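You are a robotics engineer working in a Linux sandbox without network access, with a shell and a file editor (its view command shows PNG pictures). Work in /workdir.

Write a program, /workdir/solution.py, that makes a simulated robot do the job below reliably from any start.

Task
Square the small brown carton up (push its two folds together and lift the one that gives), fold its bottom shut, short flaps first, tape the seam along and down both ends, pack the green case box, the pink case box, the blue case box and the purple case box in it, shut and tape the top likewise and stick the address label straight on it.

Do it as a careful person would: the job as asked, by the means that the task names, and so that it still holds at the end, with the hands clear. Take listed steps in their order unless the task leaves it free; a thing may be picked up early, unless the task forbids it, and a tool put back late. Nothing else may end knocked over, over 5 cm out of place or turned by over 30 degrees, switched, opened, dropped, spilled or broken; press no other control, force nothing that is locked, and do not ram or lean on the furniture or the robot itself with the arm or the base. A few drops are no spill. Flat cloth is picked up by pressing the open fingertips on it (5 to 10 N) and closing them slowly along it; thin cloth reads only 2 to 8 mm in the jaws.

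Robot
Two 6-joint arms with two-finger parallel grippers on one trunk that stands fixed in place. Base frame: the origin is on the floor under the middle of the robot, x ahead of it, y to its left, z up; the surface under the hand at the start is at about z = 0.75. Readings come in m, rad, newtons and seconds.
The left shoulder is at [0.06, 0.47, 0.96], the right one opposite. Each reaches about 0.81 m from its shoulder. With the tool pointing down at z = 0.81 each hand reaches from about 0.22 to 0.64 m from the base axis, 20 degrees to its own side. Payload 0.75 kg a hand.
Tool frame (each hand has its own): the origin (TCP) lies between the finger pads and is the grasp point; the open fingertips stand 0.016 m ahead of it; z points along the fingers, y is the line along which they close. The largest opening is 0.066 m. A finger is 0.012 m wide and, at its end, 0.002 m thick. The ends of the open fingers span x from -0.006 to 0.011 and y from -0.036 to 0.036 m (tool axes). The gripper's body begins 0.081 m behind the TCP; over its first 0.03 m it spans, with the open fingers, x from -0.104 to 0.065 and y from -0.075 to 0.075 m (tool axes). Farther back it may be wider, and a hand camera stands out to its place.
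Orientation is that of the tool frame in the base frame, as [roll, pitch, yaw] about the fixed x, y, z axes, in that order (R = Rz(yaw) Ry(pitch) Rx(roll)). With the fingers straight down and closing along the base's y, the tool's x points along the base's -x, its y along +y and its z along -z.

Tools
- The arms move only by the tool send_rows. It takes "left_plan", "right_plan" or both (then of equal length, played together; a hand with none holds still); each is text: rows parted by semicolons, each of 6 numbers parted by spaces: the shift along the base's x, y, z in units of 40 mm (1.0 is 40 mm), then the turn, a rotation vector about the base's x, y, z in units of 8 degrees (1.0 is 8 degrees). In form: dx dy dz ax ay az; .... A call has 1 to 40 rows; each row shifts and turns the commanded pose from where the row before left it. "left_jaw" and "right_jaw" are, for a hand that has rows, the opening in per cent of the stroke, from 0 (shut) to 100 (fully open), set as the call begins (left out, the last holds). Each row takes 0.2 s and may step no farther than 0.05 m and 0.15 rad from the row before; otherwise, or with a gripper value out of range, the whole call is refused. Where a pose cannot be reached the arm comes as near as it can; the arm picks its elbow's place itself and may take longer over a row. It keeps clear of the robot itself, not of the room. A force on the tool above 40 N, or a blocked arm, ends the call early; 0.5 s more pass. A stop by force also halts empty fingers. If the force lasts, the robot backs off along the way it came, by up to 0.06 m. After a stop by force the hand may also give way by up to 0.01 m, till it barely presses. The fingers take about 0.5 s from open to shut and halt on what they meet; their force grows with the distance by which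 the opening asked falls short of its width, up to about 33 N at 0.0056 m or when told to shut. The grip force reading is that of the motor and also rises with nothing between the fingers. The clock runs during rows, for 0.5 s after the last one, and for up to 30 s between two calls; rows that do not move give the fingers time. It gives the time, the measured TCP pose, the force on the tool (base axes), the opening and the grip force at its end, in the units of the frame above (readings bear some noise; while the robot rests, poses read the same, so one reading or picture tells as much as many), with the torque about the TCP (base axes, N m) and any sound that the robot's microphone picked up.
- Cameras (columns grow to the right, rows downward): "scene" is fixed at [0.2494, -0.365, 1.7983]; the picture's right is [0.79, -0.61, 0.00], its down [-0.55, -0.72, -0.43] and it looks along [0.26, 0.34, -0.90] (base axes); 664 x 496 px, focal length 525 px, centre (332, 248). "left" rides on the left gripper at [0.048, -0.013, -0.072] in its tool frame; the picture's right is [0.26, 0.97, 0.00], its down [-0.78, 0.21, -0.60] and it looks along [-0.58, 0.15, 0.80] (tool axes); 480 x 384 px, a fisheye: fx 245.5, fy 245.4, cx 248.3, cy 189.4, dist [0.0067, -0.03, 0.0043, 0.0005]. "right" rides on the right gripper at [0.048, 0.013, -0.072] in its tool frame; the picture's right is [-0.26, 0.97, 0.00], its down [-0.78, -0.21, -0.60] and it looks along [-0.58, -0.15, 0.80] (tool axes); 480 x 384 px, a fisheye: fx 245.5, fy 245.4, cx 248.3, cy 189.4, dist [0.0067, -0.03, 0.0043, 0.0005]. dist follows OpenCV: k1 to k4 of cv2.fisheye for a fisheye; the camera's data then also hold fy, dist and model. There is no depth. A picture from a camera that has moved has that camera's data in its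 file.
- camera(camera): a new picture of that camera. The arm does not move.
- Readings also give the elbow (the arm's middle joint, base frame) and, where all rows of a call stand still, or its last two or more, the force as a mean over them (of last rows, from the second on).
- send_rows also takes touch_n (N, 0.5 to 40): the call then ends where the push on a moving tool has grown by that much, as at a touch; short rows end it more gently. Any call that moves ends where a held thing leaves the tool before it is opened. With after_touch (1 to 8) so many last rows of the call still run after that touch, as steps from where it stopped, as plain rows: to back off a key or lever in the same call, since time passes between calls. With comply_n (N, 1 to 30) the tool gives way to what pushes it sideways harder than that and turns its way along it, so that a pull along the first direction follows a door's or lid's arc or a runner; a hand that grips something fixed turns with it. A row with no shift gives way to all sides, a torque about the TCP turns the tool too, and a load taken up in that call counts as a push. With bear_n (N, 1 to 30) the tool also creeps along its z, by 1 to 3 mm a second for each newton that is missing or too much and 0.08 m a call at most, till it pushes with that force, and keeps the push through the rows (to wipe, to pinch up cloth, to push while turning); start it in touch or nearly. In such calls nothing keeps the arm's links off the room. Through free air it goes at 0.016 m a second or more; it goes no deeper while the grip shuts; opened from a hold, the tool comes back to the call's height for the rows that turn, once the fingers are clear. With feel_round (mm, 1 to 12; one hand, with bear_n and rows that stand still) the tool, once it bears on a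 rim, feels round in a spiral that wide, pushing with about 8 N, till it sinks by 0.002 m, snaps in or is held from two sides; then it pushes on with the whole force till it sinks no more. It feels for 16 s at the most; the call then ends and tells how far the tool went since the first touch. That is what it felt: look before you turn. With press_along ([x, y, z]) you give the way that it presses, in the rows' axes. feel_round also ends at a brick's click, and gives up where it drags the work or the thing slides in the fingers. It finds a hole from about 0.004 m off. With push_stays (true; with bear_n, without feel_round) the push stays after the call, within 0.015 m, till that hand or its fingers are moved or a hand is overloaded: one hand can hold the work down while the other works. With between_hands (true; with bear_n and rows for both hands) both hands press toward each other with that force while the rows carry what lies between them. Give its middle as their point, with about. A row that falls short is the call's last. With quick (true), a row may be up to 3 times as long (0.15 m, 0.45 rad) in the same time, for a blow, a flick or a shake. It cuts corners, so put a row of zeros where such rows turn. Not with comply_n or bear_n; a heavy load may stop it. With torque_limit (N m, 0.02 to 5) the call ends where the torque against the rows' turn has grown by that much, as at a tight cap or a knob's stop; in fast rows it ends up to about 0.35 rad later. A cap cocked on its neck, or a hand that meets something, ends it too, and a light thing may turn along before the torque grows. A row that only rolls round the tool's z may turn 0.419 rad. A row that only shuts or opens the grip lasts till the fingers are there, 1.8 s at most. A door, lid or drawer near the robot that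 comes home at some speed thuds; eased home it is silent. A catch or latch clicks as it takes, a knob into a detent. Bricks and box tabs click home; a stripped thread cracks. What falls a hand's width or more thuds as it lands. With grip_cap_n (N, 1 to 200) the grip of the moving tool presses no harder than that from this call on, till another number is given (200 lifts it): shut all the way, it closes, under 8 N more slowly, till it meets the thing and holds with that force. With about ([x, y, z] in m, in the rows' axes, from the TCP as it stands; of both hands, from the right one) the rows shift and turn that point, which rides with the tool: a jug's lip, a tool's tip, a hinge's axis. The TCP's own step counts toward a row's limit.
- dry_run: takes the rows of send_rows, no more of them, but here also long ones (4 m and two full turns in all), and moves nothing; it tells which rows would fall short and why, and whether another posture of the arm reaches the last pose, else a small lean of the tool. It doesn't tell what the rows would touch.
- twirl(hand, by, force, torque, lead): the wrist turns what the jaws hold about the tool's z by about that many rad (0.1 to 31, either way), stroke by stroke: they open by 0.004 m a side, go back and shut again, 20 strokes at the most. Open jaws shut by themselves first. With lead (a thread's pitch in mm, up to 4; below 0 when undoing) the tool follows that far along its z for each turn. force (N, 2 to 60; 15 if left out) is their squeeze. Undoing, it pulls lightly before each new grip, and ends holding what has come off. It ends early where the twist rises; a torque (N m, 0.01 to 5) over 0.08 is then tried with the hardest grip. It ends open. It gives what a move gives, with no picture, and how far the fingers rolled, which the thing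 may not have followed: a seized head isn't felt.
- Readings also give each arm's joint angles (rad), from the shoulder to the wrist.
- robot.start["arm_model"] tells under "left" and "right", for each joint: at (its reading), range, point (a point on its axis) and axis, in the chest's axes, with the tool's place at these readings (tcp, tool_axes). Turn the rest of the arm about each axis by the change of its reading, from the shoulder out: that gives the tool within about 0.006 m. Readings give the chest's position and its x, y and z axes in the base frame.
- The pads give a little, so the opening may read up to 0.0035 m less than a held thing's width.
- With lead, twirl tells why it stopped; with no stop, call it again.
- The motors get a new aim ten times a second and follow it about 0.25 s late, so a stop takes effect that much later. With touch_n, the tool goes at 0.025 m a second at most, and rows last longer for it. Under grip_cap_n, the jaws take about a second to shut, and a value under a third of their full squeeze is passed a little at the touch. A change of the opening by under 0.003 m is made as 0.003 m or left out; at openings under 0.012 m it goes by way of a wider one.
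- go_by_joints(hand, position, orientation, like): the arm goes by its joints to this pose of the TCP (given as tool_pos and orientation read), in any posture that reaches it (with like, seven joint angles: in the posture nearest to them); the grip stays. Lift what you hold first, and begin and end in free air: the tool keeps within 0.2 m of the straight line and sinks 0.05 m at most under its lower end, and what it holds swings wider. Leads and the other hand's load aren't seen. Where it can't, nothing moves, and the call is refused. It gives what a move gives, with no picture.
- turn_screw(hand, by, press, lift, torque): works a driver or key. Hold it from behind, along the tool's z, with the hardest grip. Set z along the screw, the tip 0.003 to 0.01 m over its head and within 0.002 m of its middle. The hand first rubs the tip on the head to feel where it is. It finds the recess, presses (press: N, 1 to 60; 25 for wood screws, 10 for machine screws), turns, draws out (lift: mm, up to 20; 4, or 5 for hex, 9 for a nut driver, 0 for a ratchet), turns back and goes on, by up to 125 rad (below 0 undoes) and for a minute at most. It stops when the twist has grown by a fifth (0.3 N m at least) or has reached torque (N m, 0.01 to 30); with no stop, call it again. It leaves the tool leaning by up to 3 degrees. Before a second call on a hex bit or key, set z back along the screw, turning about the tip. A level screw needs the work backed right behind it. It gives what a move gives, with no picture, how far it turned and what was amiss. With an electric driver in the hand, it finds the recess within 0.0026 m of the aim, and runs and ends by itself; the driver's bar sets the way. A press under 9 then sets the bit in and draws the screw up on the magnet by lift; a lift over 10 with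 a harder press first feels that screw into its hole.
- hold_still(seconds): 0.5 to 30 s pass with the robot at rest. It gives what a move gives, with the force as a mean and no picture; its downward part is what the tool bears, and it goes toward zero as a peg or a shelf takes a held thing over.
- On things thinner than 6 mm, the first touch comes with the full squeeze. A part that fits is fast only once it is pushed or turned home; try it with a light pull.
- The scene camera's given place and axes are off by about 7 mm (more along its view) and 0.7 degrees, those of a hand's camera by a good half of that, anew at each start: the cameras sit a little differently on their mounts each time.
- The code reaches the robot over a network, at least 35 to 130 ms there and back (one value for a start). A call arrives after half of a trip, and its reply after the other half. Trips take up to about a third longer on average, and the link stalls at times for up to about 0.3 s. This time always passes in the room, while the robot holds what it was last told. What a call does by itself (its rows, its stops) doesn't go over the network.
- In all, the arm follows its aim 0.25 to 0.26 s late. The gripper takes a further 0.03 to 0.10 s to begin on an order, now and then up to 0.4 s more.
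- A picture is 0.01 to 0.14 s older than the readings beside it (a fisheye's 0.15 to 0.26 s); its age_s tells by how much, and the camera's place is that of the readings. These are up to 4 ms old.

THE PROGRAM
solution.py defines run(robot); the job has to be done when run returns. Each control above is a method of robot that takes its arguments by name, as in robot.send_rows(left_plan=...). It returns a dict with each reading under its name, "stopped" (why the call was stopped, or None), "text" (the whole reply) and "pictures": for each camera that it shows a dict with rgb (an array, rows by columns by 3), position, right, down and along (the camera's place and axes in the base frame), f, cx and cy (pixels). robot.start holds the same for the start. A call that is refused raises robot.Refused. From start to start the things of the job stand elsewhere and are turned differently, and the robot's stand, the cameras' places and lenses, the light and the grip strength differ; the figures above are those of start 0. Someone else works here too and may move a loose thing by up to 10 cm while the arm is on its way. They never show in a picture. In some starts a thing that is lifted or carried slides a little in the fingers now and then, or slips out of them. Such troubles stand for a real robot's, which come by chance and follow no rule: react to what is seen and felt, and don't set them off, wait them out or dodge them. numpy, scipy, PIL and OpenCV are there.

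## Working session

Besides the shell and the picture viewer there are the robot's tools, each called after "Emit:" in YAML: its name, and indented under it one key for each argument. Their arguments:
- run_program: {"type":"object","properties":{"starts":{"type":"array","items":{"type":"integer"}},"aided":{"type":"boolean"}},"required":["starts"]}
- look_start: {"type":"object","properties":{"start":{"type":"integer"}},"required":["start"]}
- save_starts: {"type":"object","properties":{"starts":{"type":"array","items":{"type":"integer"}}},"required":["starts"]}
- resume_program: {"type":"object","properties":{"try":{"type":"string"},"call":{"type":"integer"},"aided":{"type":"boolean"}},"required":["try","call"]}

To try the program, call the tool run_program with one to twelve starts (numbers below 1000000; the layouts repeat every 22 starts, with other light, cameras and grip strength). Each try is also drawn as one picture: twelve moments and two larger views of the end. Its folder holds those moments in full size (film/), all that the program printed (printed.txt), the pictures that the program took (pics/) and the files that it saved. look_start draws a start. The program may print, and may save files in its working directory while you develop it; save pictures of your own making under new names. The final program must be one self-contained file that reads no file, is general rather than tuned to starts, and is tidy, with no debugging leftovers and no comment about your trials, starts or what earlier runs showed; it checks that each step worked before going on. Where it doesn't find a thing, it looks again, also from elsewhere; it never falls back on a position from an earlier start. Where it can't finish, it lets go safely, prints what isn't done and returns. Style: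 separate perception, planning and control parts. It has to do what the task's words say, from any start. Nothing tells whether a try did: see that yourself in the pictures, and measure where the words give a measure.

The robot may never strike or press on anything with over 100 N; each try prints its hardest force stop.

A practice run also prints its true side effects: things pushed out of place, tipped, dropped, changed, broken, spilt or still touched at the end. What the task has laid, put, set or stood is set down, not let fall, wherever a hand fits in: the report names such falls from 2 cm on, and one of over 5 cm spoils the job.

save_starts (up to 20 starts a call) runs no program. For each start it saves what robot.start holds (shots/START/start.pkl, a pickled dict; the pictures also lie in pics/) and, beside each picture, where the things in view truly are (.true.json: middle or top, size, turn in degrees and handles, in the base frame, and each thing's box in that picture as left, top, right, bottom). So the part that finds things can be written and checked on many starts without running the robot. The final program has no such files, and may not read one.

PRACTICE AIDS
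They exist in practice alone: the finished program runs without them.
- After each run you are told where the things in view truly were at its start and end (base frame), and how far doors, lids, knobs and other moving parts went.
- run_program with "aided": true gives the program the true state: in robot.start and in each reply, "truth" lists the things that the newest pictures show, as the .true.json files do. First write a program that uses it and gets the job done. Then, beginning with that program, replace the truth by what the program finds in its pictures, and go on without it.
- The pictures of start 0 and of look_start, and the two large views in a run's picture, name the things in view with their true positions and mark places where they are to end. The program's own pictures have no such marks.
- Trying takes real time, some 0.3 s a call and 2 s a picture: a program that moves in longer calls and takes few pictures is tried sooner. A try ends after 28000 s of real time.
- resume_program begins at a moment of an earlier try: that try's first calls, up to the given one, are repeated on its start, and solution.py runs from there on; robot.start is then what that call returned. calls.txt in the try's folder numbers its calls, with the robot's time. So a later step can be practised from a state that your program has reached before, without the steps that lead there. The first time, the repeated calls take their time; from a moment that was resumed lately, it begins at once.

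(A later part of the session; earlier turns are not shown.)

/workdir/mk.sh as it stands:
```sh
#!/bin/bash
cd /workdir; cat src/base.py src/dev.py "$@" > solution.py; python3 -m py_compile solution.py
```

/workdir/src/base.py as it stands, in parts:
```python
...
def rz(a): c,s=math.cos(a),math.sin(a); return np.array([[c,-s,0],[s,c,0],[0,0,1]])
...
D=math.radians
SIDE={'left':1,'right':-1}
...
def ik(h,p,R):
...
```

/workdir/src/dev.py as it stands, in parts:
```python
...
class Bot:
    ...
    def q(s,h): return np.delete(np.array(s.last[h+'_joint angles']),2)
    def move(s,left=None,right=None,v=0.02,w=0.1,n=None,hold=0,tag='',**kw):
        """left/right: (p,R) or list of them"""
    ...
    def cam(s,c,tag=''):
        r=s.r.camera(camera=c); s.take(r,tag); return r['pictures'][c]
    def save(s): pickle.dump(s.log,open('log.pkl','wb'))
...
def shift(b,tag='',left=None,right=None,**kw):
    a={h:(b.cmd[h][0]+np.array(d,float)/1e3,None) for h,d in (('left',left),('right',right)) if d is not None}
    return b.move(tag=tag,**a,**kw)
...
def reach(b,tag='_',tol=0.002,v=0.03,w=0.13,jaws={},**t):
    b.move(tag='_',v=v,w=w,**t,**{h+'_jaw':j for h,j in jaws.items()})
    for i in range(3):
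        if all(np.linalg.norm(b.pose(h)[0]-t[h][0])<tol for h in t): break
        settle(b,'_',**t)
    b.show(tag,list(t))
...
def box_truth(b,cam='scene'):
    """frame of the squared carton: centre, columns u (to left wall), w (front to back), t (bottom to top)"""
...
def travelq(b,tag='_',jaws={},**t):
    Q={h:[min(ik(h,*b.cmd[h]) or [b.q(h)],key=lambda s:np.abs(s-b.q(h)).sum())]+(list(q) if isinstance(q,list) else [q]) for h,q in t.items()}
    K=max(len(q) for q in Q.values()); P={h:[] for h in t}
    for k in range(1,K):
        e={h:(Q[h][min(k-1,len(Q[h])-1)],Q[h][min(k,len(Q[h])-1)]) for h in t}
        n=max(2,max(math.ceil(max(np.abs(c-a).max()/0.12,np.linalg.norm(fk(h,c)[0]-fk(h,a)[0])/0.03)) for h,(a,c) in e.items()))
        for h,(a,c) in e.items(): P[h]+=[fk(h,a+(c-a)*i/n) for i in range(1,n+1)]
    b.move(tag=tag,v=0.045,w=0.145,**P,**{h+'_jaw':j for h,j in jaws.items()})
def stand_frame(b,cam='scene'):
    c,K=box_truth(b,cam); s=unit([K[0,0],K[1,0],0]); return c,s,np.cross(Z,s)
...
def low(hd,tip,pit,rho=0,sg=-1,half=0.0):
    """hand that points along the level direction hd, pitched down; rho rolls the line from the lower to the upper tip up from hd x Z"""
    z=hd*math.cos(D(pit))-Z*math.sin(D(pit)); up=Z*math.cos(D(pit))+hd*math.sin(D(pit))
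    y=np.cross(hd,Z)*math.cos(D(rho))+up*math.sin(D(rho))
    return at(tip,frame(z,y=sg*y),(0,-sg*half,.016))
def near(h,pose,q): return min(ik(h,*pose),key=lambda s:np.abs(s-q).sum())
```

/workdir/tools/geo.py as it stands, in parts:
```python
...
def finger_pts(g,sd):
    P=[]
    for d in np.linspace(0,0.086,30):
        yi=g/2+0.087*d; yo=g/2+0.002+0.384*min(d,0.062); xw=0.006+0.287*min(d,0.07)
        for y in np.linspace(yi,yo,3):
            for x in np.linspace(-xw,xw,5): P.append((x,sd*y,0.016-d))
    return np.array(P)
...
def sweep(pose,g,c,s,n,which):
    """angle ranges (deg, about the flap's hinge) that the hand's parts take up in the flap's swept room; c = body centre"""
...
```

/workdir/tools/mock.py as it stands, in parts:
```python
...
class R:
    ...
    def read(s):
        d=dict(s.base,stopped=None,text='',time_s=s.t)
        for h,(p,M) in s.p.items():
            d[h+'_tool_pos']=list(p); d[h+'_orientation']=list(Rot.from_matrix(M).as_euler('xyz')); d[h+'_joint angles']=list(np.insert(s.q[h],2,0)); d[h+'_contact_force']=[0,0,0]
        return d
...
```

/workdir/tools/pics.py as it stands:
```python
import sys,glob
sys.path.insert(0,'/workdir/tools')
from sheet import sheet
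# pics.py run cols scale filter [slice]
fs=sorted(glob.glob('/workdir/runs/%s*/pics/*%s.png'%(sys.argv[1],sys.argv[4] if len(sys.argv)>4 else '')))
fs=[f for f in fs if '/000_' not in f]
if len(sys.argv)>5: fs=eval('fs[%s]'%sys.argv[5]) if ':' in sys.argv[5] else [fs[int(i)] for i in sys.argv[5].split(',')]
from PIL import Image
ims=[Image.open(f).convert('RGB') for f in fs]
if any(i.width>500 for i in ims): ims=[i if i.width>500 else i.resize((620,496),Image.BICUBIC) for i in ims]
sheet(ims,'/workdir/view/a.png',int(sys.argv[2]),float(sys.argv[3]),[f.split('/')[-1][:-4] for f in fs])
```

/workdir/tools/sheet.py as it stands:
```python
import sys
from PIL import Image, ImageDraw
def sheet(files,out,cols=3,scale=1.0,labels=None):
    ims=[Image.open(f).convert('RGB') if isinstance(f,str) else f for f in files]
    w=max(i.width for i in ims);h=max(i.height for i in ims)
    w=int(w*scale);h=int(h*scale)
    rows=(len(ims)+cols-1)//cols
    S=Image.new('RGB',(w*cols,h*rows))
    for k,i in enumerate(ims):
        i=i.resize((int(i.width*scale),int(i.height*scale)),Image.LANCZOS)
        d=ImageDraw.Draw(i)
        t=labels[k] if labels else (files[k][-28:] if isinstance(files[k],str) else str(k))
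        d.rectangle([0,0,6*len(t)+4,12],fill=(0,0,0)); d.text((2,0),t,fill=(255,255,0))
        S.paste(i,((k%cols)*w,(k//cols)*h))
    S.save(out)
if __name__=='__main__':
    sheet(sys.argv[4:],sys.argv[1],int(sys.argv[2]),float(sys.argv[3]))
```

View /workdir/view/a.png

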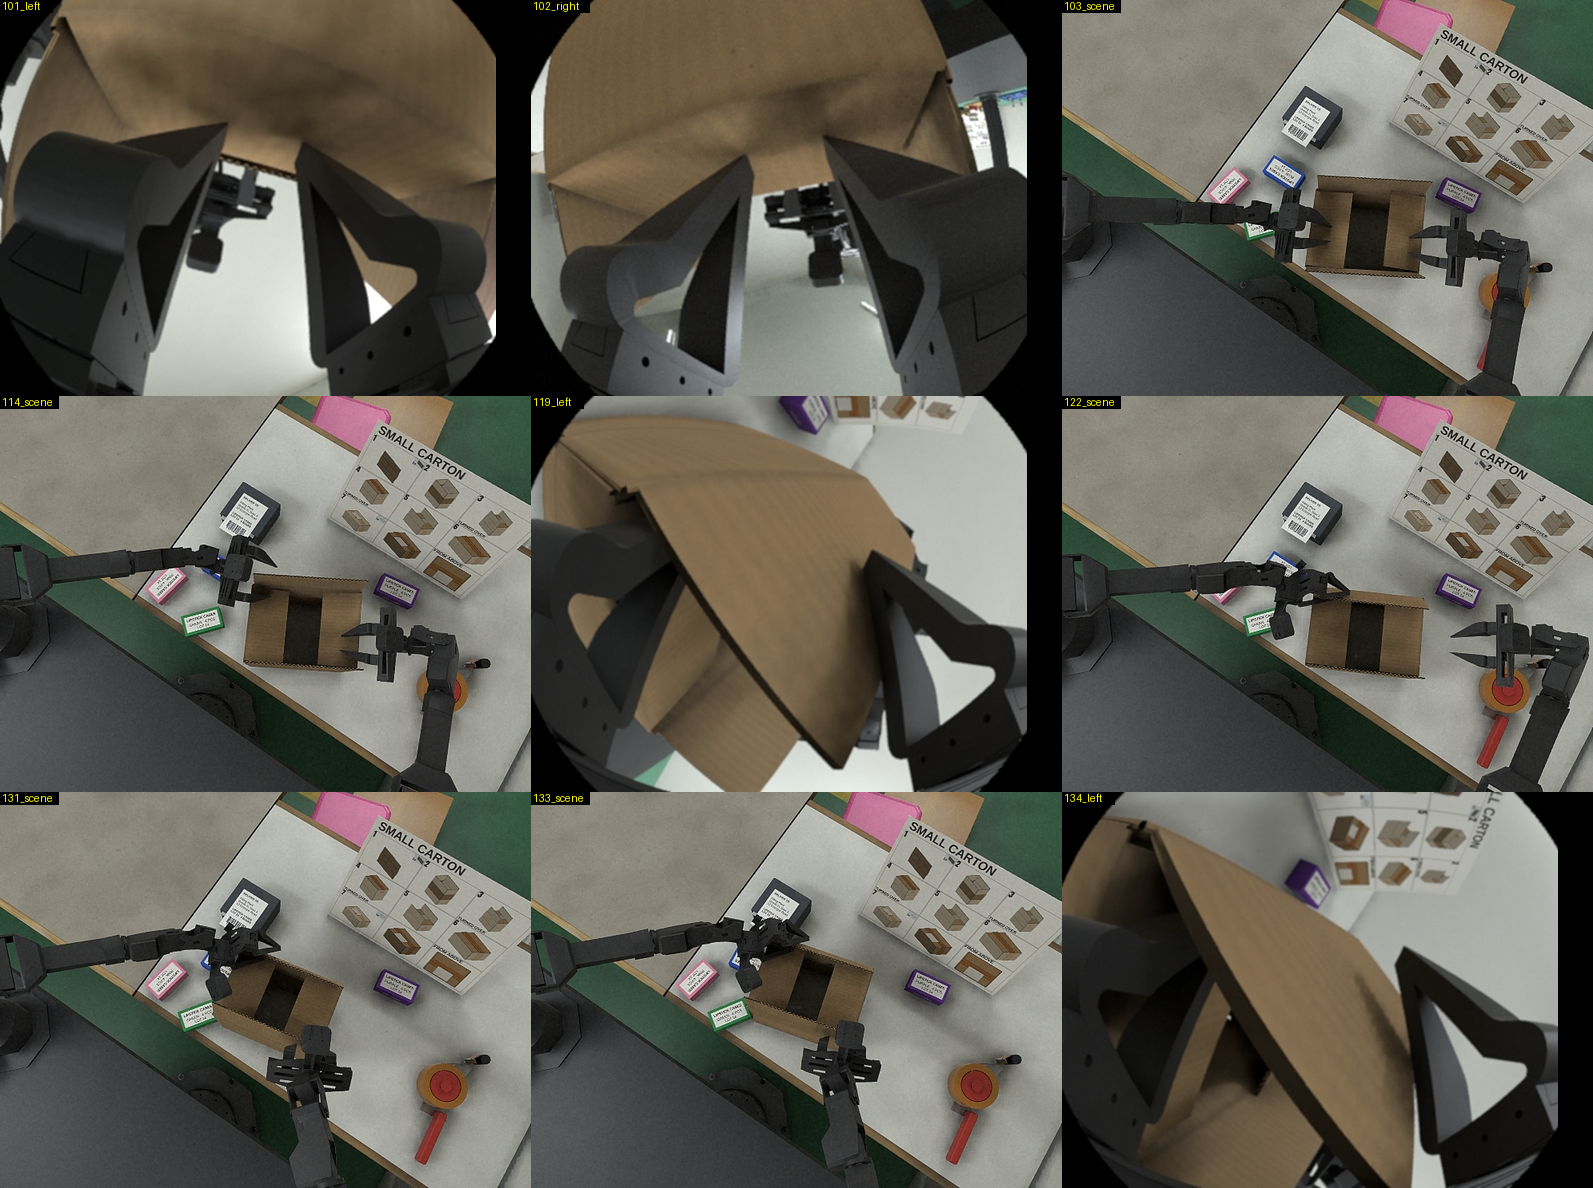

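```bash
cd /workdir
cat > /tmp/a.py <<'EOF'
exec(open('/workdir/tools/geo.py').read())
c=np.array([.454,-.126,.886]); s=rz(D(30))@Y; n=np.cross(Z,s)
def pose(g,pit,rho,nn,z,r=.042):
    return low(-s,c+s*(.12-r)-n*nn+Z*(.047+z),pit,180-rho,1,g/2+.001)
for g in (.040,.048,.056):
 for pit in (30,):
  print('gap',g,'pitch',pit)
  for rho in (15,45,60,75,90,105,120,135):
    # rest the lower finger on the short hinge
    for z in np.arange(-.02,.02,.001):
        W=pose(g,pit,rho,.05,z); P=W[0]+finger_pts(g,-1)@W[1].T-c; m=(P@s>.118)&(P@s<.1245)
        if P[m,2].min()>.0505: break
    out=None
    for nn in np.arange(.015,.085,.001):
        o=sweep(pose(g,pit,rho,nn,z),g,c,s,n,'F')
        if 'f+' in o and o['f+'][1]>o['f-'][0]: continue
        if o['f-'][0]<0: break
        if 'f+' in o: out=(nn,o)
        if out and 'f+' in o and abs(o['f+'][1]-o['f-'][0])<3: pass
    R=[(round(nn*1e3),o['f+'][1] if 'f+' in o else None,o['f+'][2] if 'f+' in o else None,o['f-'][0]) for nn in np.arange(.03,.075,.008) for o in [sweep(pose(g,pit,rho,nn,z),g,c,s,n,'F')]]
    print(rho,'z %d'%(z*1e3),'short',sweep(pose(g,pit,rho,.05,z),g,c,s,n,'L')['f-'][1:3],R)
EOF
python3 /tmp/a.py
```

```text
gap 0.04 pitch 30
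15 z 3 short (98, 39) [(30, 89, 14, 54), (38, 88, 7, 50), (46, 25, 14, 46), (54, -4, 66, 41), (62, -11, 67, 35), (70, -17, 70, 28)]
45 z 5 short (94, 40) [(30, 50, 43, 62), (38, 42, 38, 59), (46, 31, 33, 55), (54, 18, 31, 51), (62, 8, 80, 46), (70, 3, 82, 27)]
60 z 4 short (94, 40) [(30, 53, 52, 67), (38, 47, 46, 64), (46, 40, 41, 61), (54, 30, 37, 58), (62, 19, 84, 42), (70, 12, 82, 8)]
75 z 2 short (95, 41) [(30, 59, 61, 71), (38, 55, 54, 67), (46, 49, 48, 60), (54, 42, 43, 48), (62, 33, 39, 26), (70, 22, 82, -7)]
90 z -1 short (99, 42) [(30, 67, 68, 69), (38, 64, 61, 63), (46, 60, 54, 55), (54, 55, 48, 41), (62, 49, 42, 17), (70, 40, 37, -158)]
105 z 2 short (95, 41) [(30, 69, 78, 56), (38, 66, 71, 49), (46, 64, 64, 39), (54, 60, 57, 25), (62, 55, 50, 8), (70, 49, 44, -34)]
120 z 4 short (94, 40) [(30, 73, 86, 48), (38, 71, 78, 41), (46, 69, 71, 31), (54, 66, 64, 20), (62, 63, 56, -3), (70, 59, 50, -29)]
135 z 5 short (94, 40) [(30, 72, 85, 44), (38, 76, 83, 37), (46, 75, 76, 24), (54, 73, 68, 8), (62, 71, 61, -10), (70, 68, 53, -26)]
gap 0.048 pitch 30
15 z 3 short (98, 39) [(30, 73, 8, 54), (38, 18, 16, 50), (46, -3, 68, 46), (54, -10, 69, 41), (62, -16, 71, 35), (70, -22, 74, 28)]
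45 z 5 short (94, 40) [(30, 40, 43, 62), (38, 30, 39, 59), (46, 19, 36, 55), (54, 9, 86, 51), (62, 4, 85, 46), (70, -2, 85, 27)]
60 z 4 short (94, 40) [(30, 46, 53, 67), (38, 39, 49, 64), (46, 31, 44, 61), (54, 21, 84, 58), (62, 14, 84, 42), (70, 8, 85, 8)]
75 z 2 short (95, 41) [(30, 53, 63, 71), (38, 48, 57, 67), (46, 42, 52, 60), (54, 35, 47, 48), (62, 26, 85, 26), (70, 19, 84, -7)]
90 z -1 short (99, 42) [(30, 62, 71, 69), (38, 58, 65, 63), (46, 54, 58, 55), (54, 49, 52, 41), (62, 42, 47, 17), (70, 34, 42, -158)]
105 z 2 short (95, 41) [(30, 65, 83, 56), (38, 62, 76, 49), (46, 59, 69, 39), (54, 56, 62, 25), (62, 51, 56, 8), (70, 45, 51, -34)]
120 z 4 short (94, 40) [(30, 64, 84, 48), (38, 68, 84, 41), (46, 66, 77, 31), (54, 63, 70, 20), (62, 60, 63, -3), (70, 56, 57, -29)]
135 z 5 short (94, 40) [(30, None, None, 44), (38, 68, 85, 37), (46, 73, 83, 24), (54, 71, 75, 8), (62, 69, 68, -10), (70, 66, 61, -26)]
gap 0.056 pitch 30
15 z 3 short (98, 39) [(30, 17, 17, 54), (38, -3, 71, 50), (46, -9, 73, 46), (54, -15, 75, 41), (62, -21, 78, 35), (70, -26, 81, 28)]
45 z 5 short (94, 40) [(30, 30, 44, 62), (38, 20, 42, 59), (46, 10, 84, 55), (54, 5, 86, 51), (62, -1, 86, 46), (70, -6, 84, 27)]
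60 z 4 short (94, 40) [(30, 38, 56, 67), (38, 31, 52, 64), (46, 23, 48, 61), (54, 15, 85, 58), (62, 10, 85, 42), (70, 5, 85, 8)]
75 z 2 short (95, 41) [(30, 47, 66, 71), (38, 42, 61, 67), (46, 36, 56, 60), (54, 29, 52, 48), (62, 21, 84, 26), (70, 16, 86, -7)]
90 z -1 short (99, 42) [(30, 57, 75, 69), (38, 53, 69, 63), (46, 49, 63, 55), (54, 44, 57, 41), (62, 37, 53, 17), (70, 30, 85, -158)]
105 z 2 short (95, 41) [(30, 60, 86, 56), (38, 59, 81, 49), (46, 56, 75, 39), (54, 52, 68, 25), (62, 47, 63, 8), (70, 42, 57, -34)]
120 z 4 short (94, 40) [(30, None, None, 48), (38, 61, 85, 41), (46, 63, 83, 31), (54, 60, 76, 20), (62, 57, 70, -3), (70, 53, 63, -29)]
135 z 5 short (94, 40) [(30, None, None, 44), (38, None, None, 37), (46, 64, 85, 24), (54, 69, 82, 8), (62, 67, 75, -10), (70, 64, 68, -26)]
```

```bash
cd /workdir && cat > exp/e17.py <<'EOF'
def run(robot):
    b=Bot(robot)
    shift(b,'_',None,[-60,-120,30],n=6)
    c,s,n=stand_frame(b)
    def flap(e,phi,r,out=0.0,dz=0):
        a=D(phi); half,hz=(0.12,0.047) if abs(e@s)>0.5 else (0.085,0.0505)
        return c+Z*(hz+dz)+e*half+r*(-e*math.sin(a)+Z*math.cos(a))+(e*math.cos(a)+Z*math.sin(a))*(0.007+out)
    def short(h,phi,out=0.0,dz=0):
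        e=s*SIDE[h]; return low(-e,flap(e,phi,0.062,out,dz),np.interp(phi,[0,90],[42,48]))
    def fork(h,phi,rho,g,nn,out=0.0,dz=0):
        e=s*SIDE[h]; return low(rz(D(-6*(h=='left')))@-e,flap(e,phi,0.043,out,dz)-n*nn*SIDE[h],31,180-rho,1,g/2+0.001)
    def both(f,*a,**k): return {h:f(h,*a,**k) for h in SIDE}
    def seq(f,args,**k): return {h:[f(h,*(a if isinstance(a,tuple) else (a,)),**k) for a in args] for h in SIDE}
    pre=both(short,0,0.03); Q={h:[q for q in ik(h,*pre[h]) if q[4]>0][0] for h in SIDE}
    travelq(b,jaws={'left':70,'right':70},**{h:near(h,(pre[h][0]+s*SIDE[h]*0.02+Z*0.02,pre[h][1]),Q[h]) for h in SIDE}); reach(b,'pre',**pre)
    for tag,ph in (('60',(0,15,30,45,60,70)),('back',(50,30)),('115',(50,70,90,105,120,130))):
        b.move(tag=tag,v=0.010,**seq(short,ph)); box_truth(b)
    b.move(tag='_',v=0.015,**seq(short,[110,90,70,50,(40,0.03),(10,0.06)]))
    c,s,n=stand_frame(b)
    b.move(tag='_',left_jaw=90,right_jaw=90,**both(fork,10,15,.06,.054,0.07)); reach(b,'fork',**both(fork,45,15,.06,.054,0.02)); b.cam('left'); b.cam('right')
    b.move(tag='down',v=0.01,**{h:[fork(h,f,15,.06,.054) for f in (55,70,90)]+[fork(h,90,15,.06,.054,dz=-0.02)] for h in SIDE}); box_truth(b)
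    b.move(tag='r60',w=0.08,**seq(fork,[(90,r,.06,.054) for r in (30,45,60)],dz=-0.018)); box_truth(b)
    b.move(tag='shut',n=4,left_jaw=66,right_jaw=66,**both(fork,90,60,.044,.053,dz=-0.018)); box_truth(b)
    b.move(tag='r90',w=0.06,**seq(fork,[(90,75,.044,.048),(90,92,.044,.038)],dz=-0.018)); box_truth(b); b.cam('left'); b.cam('right')
    b.move(tag='_',n=4,left_jaw=85,right_jaw=85,**both(fork,90,72,.056,.042,dz=0.008))
    shift(b,'_',s*45+Z*22,-s*45+Z*22,n=6); shift(b,'out',s*50+Z*50,-s*50+Z*50,n=3)
    c,s,n=stand_frame(b)
    def long(h,phi,out=0,dz=0):
        if h=='right': return low(-n,flap(n,phi,0.062,out,dz)+s*0.01,55)
        return low(rz(D(-6))@-s,flap(-n,phi-8*(phi<90),0.054,out,dz)+s*0.085,42,180,1,0.034)
    pre=both(long,20,0.025); Q={h:[q for q in ik(h,*pre[h]) if q[4]>0][0] for h in SIDE}
    shift(b,'_',Z*30,n*80+Z*30,n=4); travelq(b,jaws={'left':100,'right':60},**{h:near(h,(pre[h][0]+Z*0.05,pre[h][1]),Q[h]) for h in SIDE}); reach(b,'pre',**pre)
    b.move(tag='60',v=0.01,**seq(long,(30,45,60))); box_truth(b)
    b.move(tag='90',v=0.01,**seq(long,(75,90,(90,0,-0.025)))); box_truth(b); b.cam('left')
    shift(b,'out',None,n*40+Z*80,n=5); box_truth(b); b.cam('right')
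    b.save()
EOF
./mk.sh exp/e17.py; python3 tools/mock.py 023 -2 | grep '!!\|Error\|^out'
```

```text
out    #29 t33 | L 413 47 1052 e(0 0 0) r(0 0 0) F(0 0 0) g0.0 | R 494 -300 1052 e(0 0 0) r(0 0 0) F(0 0 0) g32.8 
out    #39 t44 | R 386 -153 1012 e(0 0 0) r(0 0 0) F(0 0 0) g32.8 
```

Emit:
resume_program:
  try: "023_start1"
  call: 69
  aided: true

```text
start 1: the program ran to its end; ended at 138 s after 48 calls; force stops 1, the hardest at 46 N; side effects: order carton back bottom is still touched; picture: runs/029_start1/film.png
truly, at the start (base frame, m): green case box middle [0.346, 0.102, 0.769], turned -41.0 degrees; small brown carton inside top [0.435, -0.085, 0.838], turned -90.0 degrees; pink case box middle [0.376, 0.24, 0.769], turned 170.0 degrees; blue case box middle [0.487, 0.139, 0.769], turned 90.0 degrees; purple case box middle [0.692, -0.273, 0.769], turned -83.0 degrees; address label middle [0.625, 0.16, 0.825], turned -90.0 degrees; small brown carton back bottom flap middle [0.386, -0.255, 0.762], turned to 0.0 degrees (shut 90.0, open 0.0); small brown carton front bottom flap middle [0.386, -0.085, 0.752], turned to 0.0 degrees (shut 90.0, open 0.0); small brown carton back wall middle [0.48, -0.255, 0.762], turned to 178.0 degrees (shut 90.0, open 0.0); small brown carton left bottom flap middle [0.39, -0.05, 0.759], turned to 0.0 degrees (shut 90.0, open 0.0); small brown carton left wall middle [0.48, -0.05, 0.759], turned to 2.0 degrees (shut 90.0, open 0.0); small brown carton back top flap middle [0.574, -0.255, 0.762], turned to 0.0 degrees (shut 90.0, open 0.0); small brown carton front top flap middle [0.574, -0.085, 0.752], turned to 0.0 degrees (shut 90.0, open 0.0); small brown carton left top flap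 middle [0.57, -0.05, 0.759], turned to 0.0 degrees (shut 90.0, open 0.0); red tape gun middle [0.499, -0.503, 0.779], turned 5.0 degrees; label feeder middle [0.651, 0.16, 0.787], turned -90.0 degrees
truly, at the end (base frame, m): small brown carton middle [0.492, -0.205, 0.896], turned -25.0 degrees; green case box middle [0.346, 0.102, 0.769], turned -41.0 degrees; small brown carton inside top [0.53, -0.125, 0.935], turned -25.0 degrees; pink case box middle [0.376, 0.24, 0.769], turned 170.0 degrees; blue case box middle [0.487, 0.139, 0.769], turned 90.0 degrees; purple case box middle [0.692, -0.273, 0.769], turned -83.0 degrees; address label middle [0.625, 0.16, 0.825], turned -90.0 degrees; small brown carton back bottom flap middle [0.564, -0.053, 0.979], turned to 14.4 degrees (shut 90.0, open 0.0); small brown carton front bottom flap middle [0.499, -0.191, 0.987], turned to 14.4 degrees (shut 90.0, open 0.0); small brown carton left bottom flap middle [0.459, -0.09, 0.945], turned to 80.2 degrees (shut 90.0, open 0.0); small brown carton back wall middle [0.566, -0.048, 0.886], turned to 90.1 degrees (shut 90.0, open 0.0); small brown carton left wall middle [0.419, -0.075, 0.891], turned to 89.9 degrees (shut 90.0, open 0.0); small brown carton right bottom flap middle [0.602, -0.158, 0.945], turned to 80.3 degrees (shut 90.0, open 0.0); small brown carton back top flap middle [0.562, -0.057, 0.792], turned to 4.9 degrees (shut 90.0, open 0.0); small brown carton left top flap middle [0.417, -0.079, 0.801], turned to 0.0 degrees (shut 90.0, open 0.0); small brown carton front top flap middle [0.49, -0.21, 0.802], turned to -0.4 degrees (shut 90.0, open 0.0)
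truly, parts that move: small brown carton back bottom flap turns from 90 (shut) to 0 (open) degrees: 0 at the start, -1.5 to 31.2 on the way, 14.4 at the end; small brown carton front bottom flap turns from 90 (shut) to 0 (open) degrees: 0 at the start, -1 to 36.1 on the way, 14.4 at the end; small brown carton back wall turns from 90 (shut) to 0 (open) degrees: 178 at the start, 90.1 to 178 on the way, 90.1 at the end; small brown carton left bottom flap turns from 90 (shut) to 0 (open) degrees: 0 at the start, 0 to 121 on the way, 80.2 at the end; small brown carton left wall turns from 90 (shut) to 0 (open) degrees: 2 at the start, 2 to 89.9 on the way, 89.9 at the end; small brown carton back top flap turns from 90 (shut) to 0 (open) degrees: 0 at the start, -0.3 to 6.2 on the way, 4.9 at the end; small brown carton front top flap turns from 90 (shut) to 0 (open) degrees: 0 at the start, -3.9 to 1.2 on the way, -0.4 at the end; small brown carton left top flap turns from 90 (shut) to 0 (open) degrees: 0 at the start, 0 to 0 on the way, 0 at the end
1) r(1 2 0) F(8 -12 0) g46.4 | R 506 -216 1004 e(0 1 2) r(0 0 -1) F(-16 -4 -3) g46.4 
   K [ 451 -123  886] psi 31 t [-0. -0. -1.] th [87.0] bb0 fb0 lb36 lt0 rb27 rt0
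115    #10 t100 | L 418 -59 920 e(3 -2 9) r(-1 -1 -1) F(5 -8 10) g46.1 | R 492 -188 922 e(0 6 12) r(1 0 0) F(3 2 7) g46.4 
   K [ 456 -128  886] psi 31 t [-0. -0. -1.] th [87.7] bb-1 fb-1 lb121 lt0 rb115 rt0
   K [ 456 -128  886] psi 31 t [-0. -0. -1.] th [87.7] bb-1 fb-1 lb62 lt0 rb60 rt0
fork   #18 t109 | L 469 13 995 e(1 0 -7) r(0 1 -1) F(6 -4 1) g59.4 | R 446 -271 998 e(3 2 -7) r(0 2 -1) F(7 2 -3) g59.8 
down   #21 t112 | L 484 -11 942 e(-2 1 6) r(-1 1 -1) F(-4 4 6) g59.0 | R 433 -244 948 e(3 1 12) r(0 -1 -1) F(3 0 7) g59.4 
   K [ 457 -128  886] psi 31 t [ 0. -0. -1.] th [87.8] bb-1 bt1 fb-1 lb105 rb97 rt0
r60    #23 t115 | L 476 -27 959 e(0 0 6) r(-1 3 1) F(-3 2 9) g58.3 | R 437 -229 962 e(0 0 8) r(0 -1 0) F(-12 -3 1) g59.8 
   K [ 463 -122  886] psi 31 t [-0. -0. -1.] th [87.7] bb6 fb8 lb95 lt0 rb95 rt0
shut   #25 t117 | L 476 -24 955 e(6 2 7) r(-1 1 0) F(8 -4 9) g42.8 | R 441 -229 959 e(-2 1 11) r(0 -1 0) F(-12 -4 4) g44.6 
   K [ 463 -121  886] psi 34 t [-0. -0. -1.] th [87.7] bb6 bt2 fb10 lb94 lt0 rb90
r90    #27 t119 | L 479 -21 953 e(32 20 3) r(-3 5 7) F(20 -2 1) g43.2 | R 456 -210 956 e(-10 4 6) r(2 -4 6) F(-27 -7 1) g42.5 
   K [ 470 -110  887] psi 31 t [-0.02 -0.02 -1.  ] th [88.8] bb31 fb36 lb98 lt0 rb96 rt0
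out    #33 t124 | L 411 39 1038 e(0 -5 -14) r(2 2 -1) F(8 -7 -2) g56.2 | R 504 -298 1055 e(2 2 3) r(-1 0 -1) F(-17 0 -4) g56.5 
   K [ 456 -152  886] psi 42 t [ 0.  0. -1.] th [89.9] bb12 fb13 lb79 lt0 rb79 rt0
pre    #40 t132 | L 499 12 1004 e(-2 3 -9) r(0 1 0) F(-6 6 -1) g65.9 | R 371 -214 1018 e(-1 -1 2) r(-1 0 -1) F(-8 -4 -5) g39.2 
60     #41 t134 | L 487 -2 999 e(33 26 13) r(-1 0 4) F(9 16 14) g63.4 | R 416 -185 1001 e(0 -11 14) r(-2 -1 0) F(-23 -25 12) g38.2 
   K [ 510 -133  886] psi 62 t [-0. -0. -1.] th [89.9] bb14 bt6 fb14 ft-3 lb79 rb79
  STOP stopped in row 7 (left hand): the force on the tool passed its limit at 46 N (the readings are from after the stop); the commanded pose is now the measured one
90     #43 t136 | L 500 9 996 e(0 0 0) r(0 0 0) F(-4 3 1) g63.7 | R 430 -184 973 e(0 0 0) r(0 0 0) F(-4 -6 -4) g38.9 
   K [ 529 -124  887] psi 64 t [-0.01 -0.02 -1.  ] th [89.9] bb14 fb14 ft0 lb80 lt0 rb80
out    #46 t138 | R 402 -206 1051 e(1 5 -2) r(0 0 0) F(-1 0 -6) g39.2 
   K [ 529 -127  891] psi 65 t [-0.03 -0.05 -1.  ] th [89.9] bb14 bt4 fb14 lb80 lt0 rb80
```

```bash
cd /workdir && ls runs/029_start1/pics/*.png | sed 's/.*\///' | tr '\n' ' ' && head -c 900 runs/029_start1/printed.txt && python3 tools/pics.py 029 3 0.8 '' 5,6,7,10,11,12
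```

```text
090_scene.png 096_scene.png 098_scene.png 100_scene.png 102_scene.png 108_left.png 109_right.png 112_scene.png 114_scene.png 116_scene.png 118_scene.png 119_left.png 120_right.png 124_scene.png 133_scene.png 135_scene.png 136_left.png 138_scene.png 139_right.png    K [ 453 -125  886] psi 30 t [ 0.  0. -1.] th [86.4] bb1 fb0 ft1 lb0 rb0 rt0
pre    #5 t92 | L 370 20 1005 e(-2 4 -5) r(1 1 0) F(-6 9 -2) g46.4 | R 537 -272 1007 e(5 -2 -14) r(0 2 -1) F(15 2 0) g46.4 
60     #6 t95 | L 416 -55 974 e(0 5 1) r(0 0 0) F(-7 13 3) g46.4 | R 500 -199 970 e(9 -9 -3) r(0 1 -2) F(17 -2 6) g46.8 
   K [ 453 -126  886] psi 31 t [-0. -0. -1.] th [86.9] bb0 fb0 lb58 lt0 rb59 rt0
back   #8 t97 | L 400 -35 981 e(0 -2 -21) r(1 2 0) F(8 -12 0) g46.4 | R 506 -216 1004 e(0 1 2) r(0 0 -1) F(-16 -4 -3) g46.4 
   K [ 451 -123  886] psi 31 t [-0. -0. -1.] th [87.0] bb0 fb0 lb36 lt0 rb27 rt0
115    #10 t100 | L 418 -59 920 e(3 -2 9) r(-1 -1 -1) F(5 -8 10) g46.1 | R 492 -188 922 e(0 6 12) r(1 0 0) F(3 2 7) g46.4 
   K [ 456 -128  886] psi 31 t [-0. -0. -1.] th [87.7] bb-1 fb-1 lb121 lt0 rb115 rt0
   K [ 456 -128  886] psi 31 t [-0. -0. -1.] th [87.7] bb-1 fb-1 lb62 lt0 rb60 rt
```

View /workdir/view/a.png

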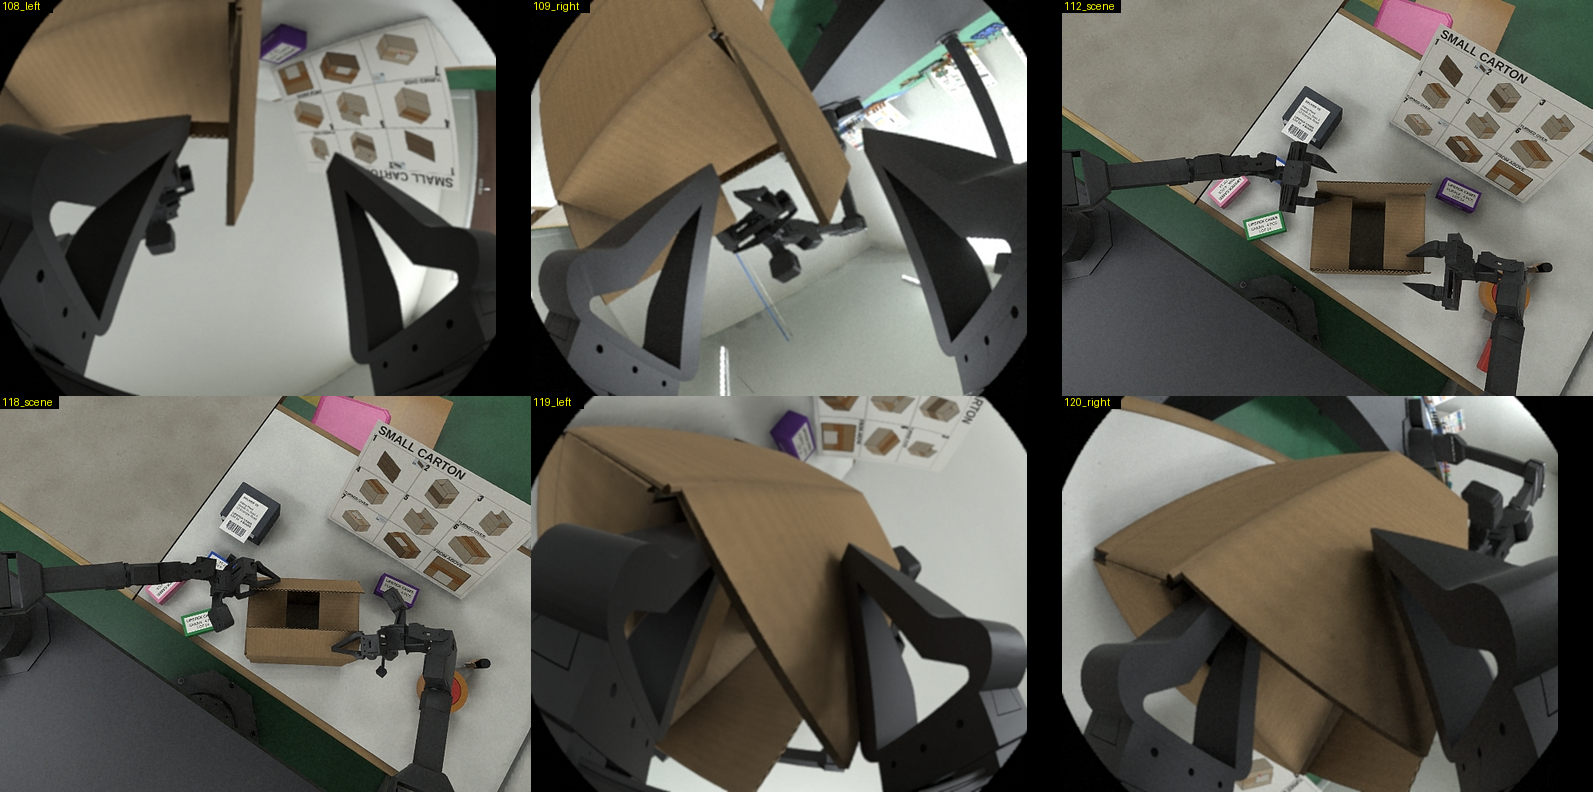

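```bash
cd /workdir && ls && cat src/base.py
```

```text
__pycache__
exp
mk.sh
pics
runs
shots
solution.py
src
start0
tools
view
import math
import numpy as np
import cv2
from scipy.spatial.transform import Rotation as Rot

def unit(v):
    v=np.asarray(v,float); return v/np.linalg.norm(v)
def rot(axis,a): return Rot.from_rotvec(unit(axis)*a).as_matrix()
def rx(a): c,s=math.cos(a),math.sin(a); return np.array([[1,0,0],[0,c,-s],[0,s,c]])
def ry(a): c,s=math.cos(a),math.sin(a); return np.array([[c,0,s],[0,1,0],[-s,0,c]])
def rz(a): c,s=math.cos(a),math.sin(a); return np.array([[c,-s,0],[s,c,0],[0,0,1]])
def rotvec(R): return Rot.from_matrix(R).as_rotvec()
def frame(z,y=None,x=None):
    z=unit(z)
    if y is not None:
        y=np.asarray(y,float); y=unit(y-z*(y@z)); x=np.cross(y,z)
    else:
        x=np.asarray(x,float); x=unit(x-z*(x@z)); y=np.cross(z,x)
    return np.column_stack([x,y,z])
D=math.radians
SIDE={'left':1,'right':-1}
LINK_TO_TOOL=np.array([[0,0,1],[0,1,0],[-1,0,0.]])
QMIN=np.array([-3.054,-1.815,0.035,-3.054,-1.832,-3.054]);QMAX=np.array([3.054,1.2217,3.106,3.054,2.199,3.054])
def shoulder(h): return np.array([0.06,0.47*SIDE[h],0.96])
def fk(h,q,full=False):
    s=-SIDE[h]
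    R1=rz(s*q[0]); R2=R1@ry(q[1]); e=shoulder(h)+R2@[0.06,0,0.3]
    R3=R2@ry(q[2]-math.pi/2); w=e+R3[:,0]*0.3
    R4=R3@rx(s*q[3]); R5=R4@ry(q[4]); R6=R5@rx(s*q[5]); p=w+R6[:,0]*0.2
    if full:
        return p,R6@LINK_TO_TOOL,[shoulder(h),shoulder(h),e,w,w,w],[s*R1[:,2],R1[:,1],R1[:,1],s*R3[:,0],R4[:,1],s*R5[:,0]]
    return p,R6@LINK_TO_TOOL
def wrap(a): return (a+math.pi)%(2*math.pi)-math.pi
def ik(h,p,R):
    s=-SIDE[h]; w=np.asarray(p)-0.2*R[:,2]-shoulder(h)
    hd=math.atan2(w[1],w[0]); r=math.hypot(w[0],w[1]); d=math.hypot(r,w[2]); a=math.hypot(.06,.3); b=.3
    if d>a+b-1e-6: return []
    el=math.atan2(w[2],r)+math.acos((a*a+d*d-b*b)/(2*a*d))
    q2=math.pi/2-el-math.atan2(.06,.3)
    q3=math.atan2(a*math.sin(el)-w[2],r-a*math.cos(el))+math.pi/2-q2
    M=(rz(hd)@ry(q2+q3-math.pi/2)).T@R@LINK_TO_TOOL.T
    out=[]
    for g in (1,-1):
        q5=g*math.acos(np.clip(M[0,0],-1,1)); q4=math.atan2(g*M[1,0],-g*M[2,0]); q6=math.atan2(g*M[0,1],g*M[0,2])
        q=np.array([s*hd,q2,q3,s*q4,q5,s*q6])
        if (q>=QMIN).all() and (q<=QMAX).all(): out.append(q)
    return out
```

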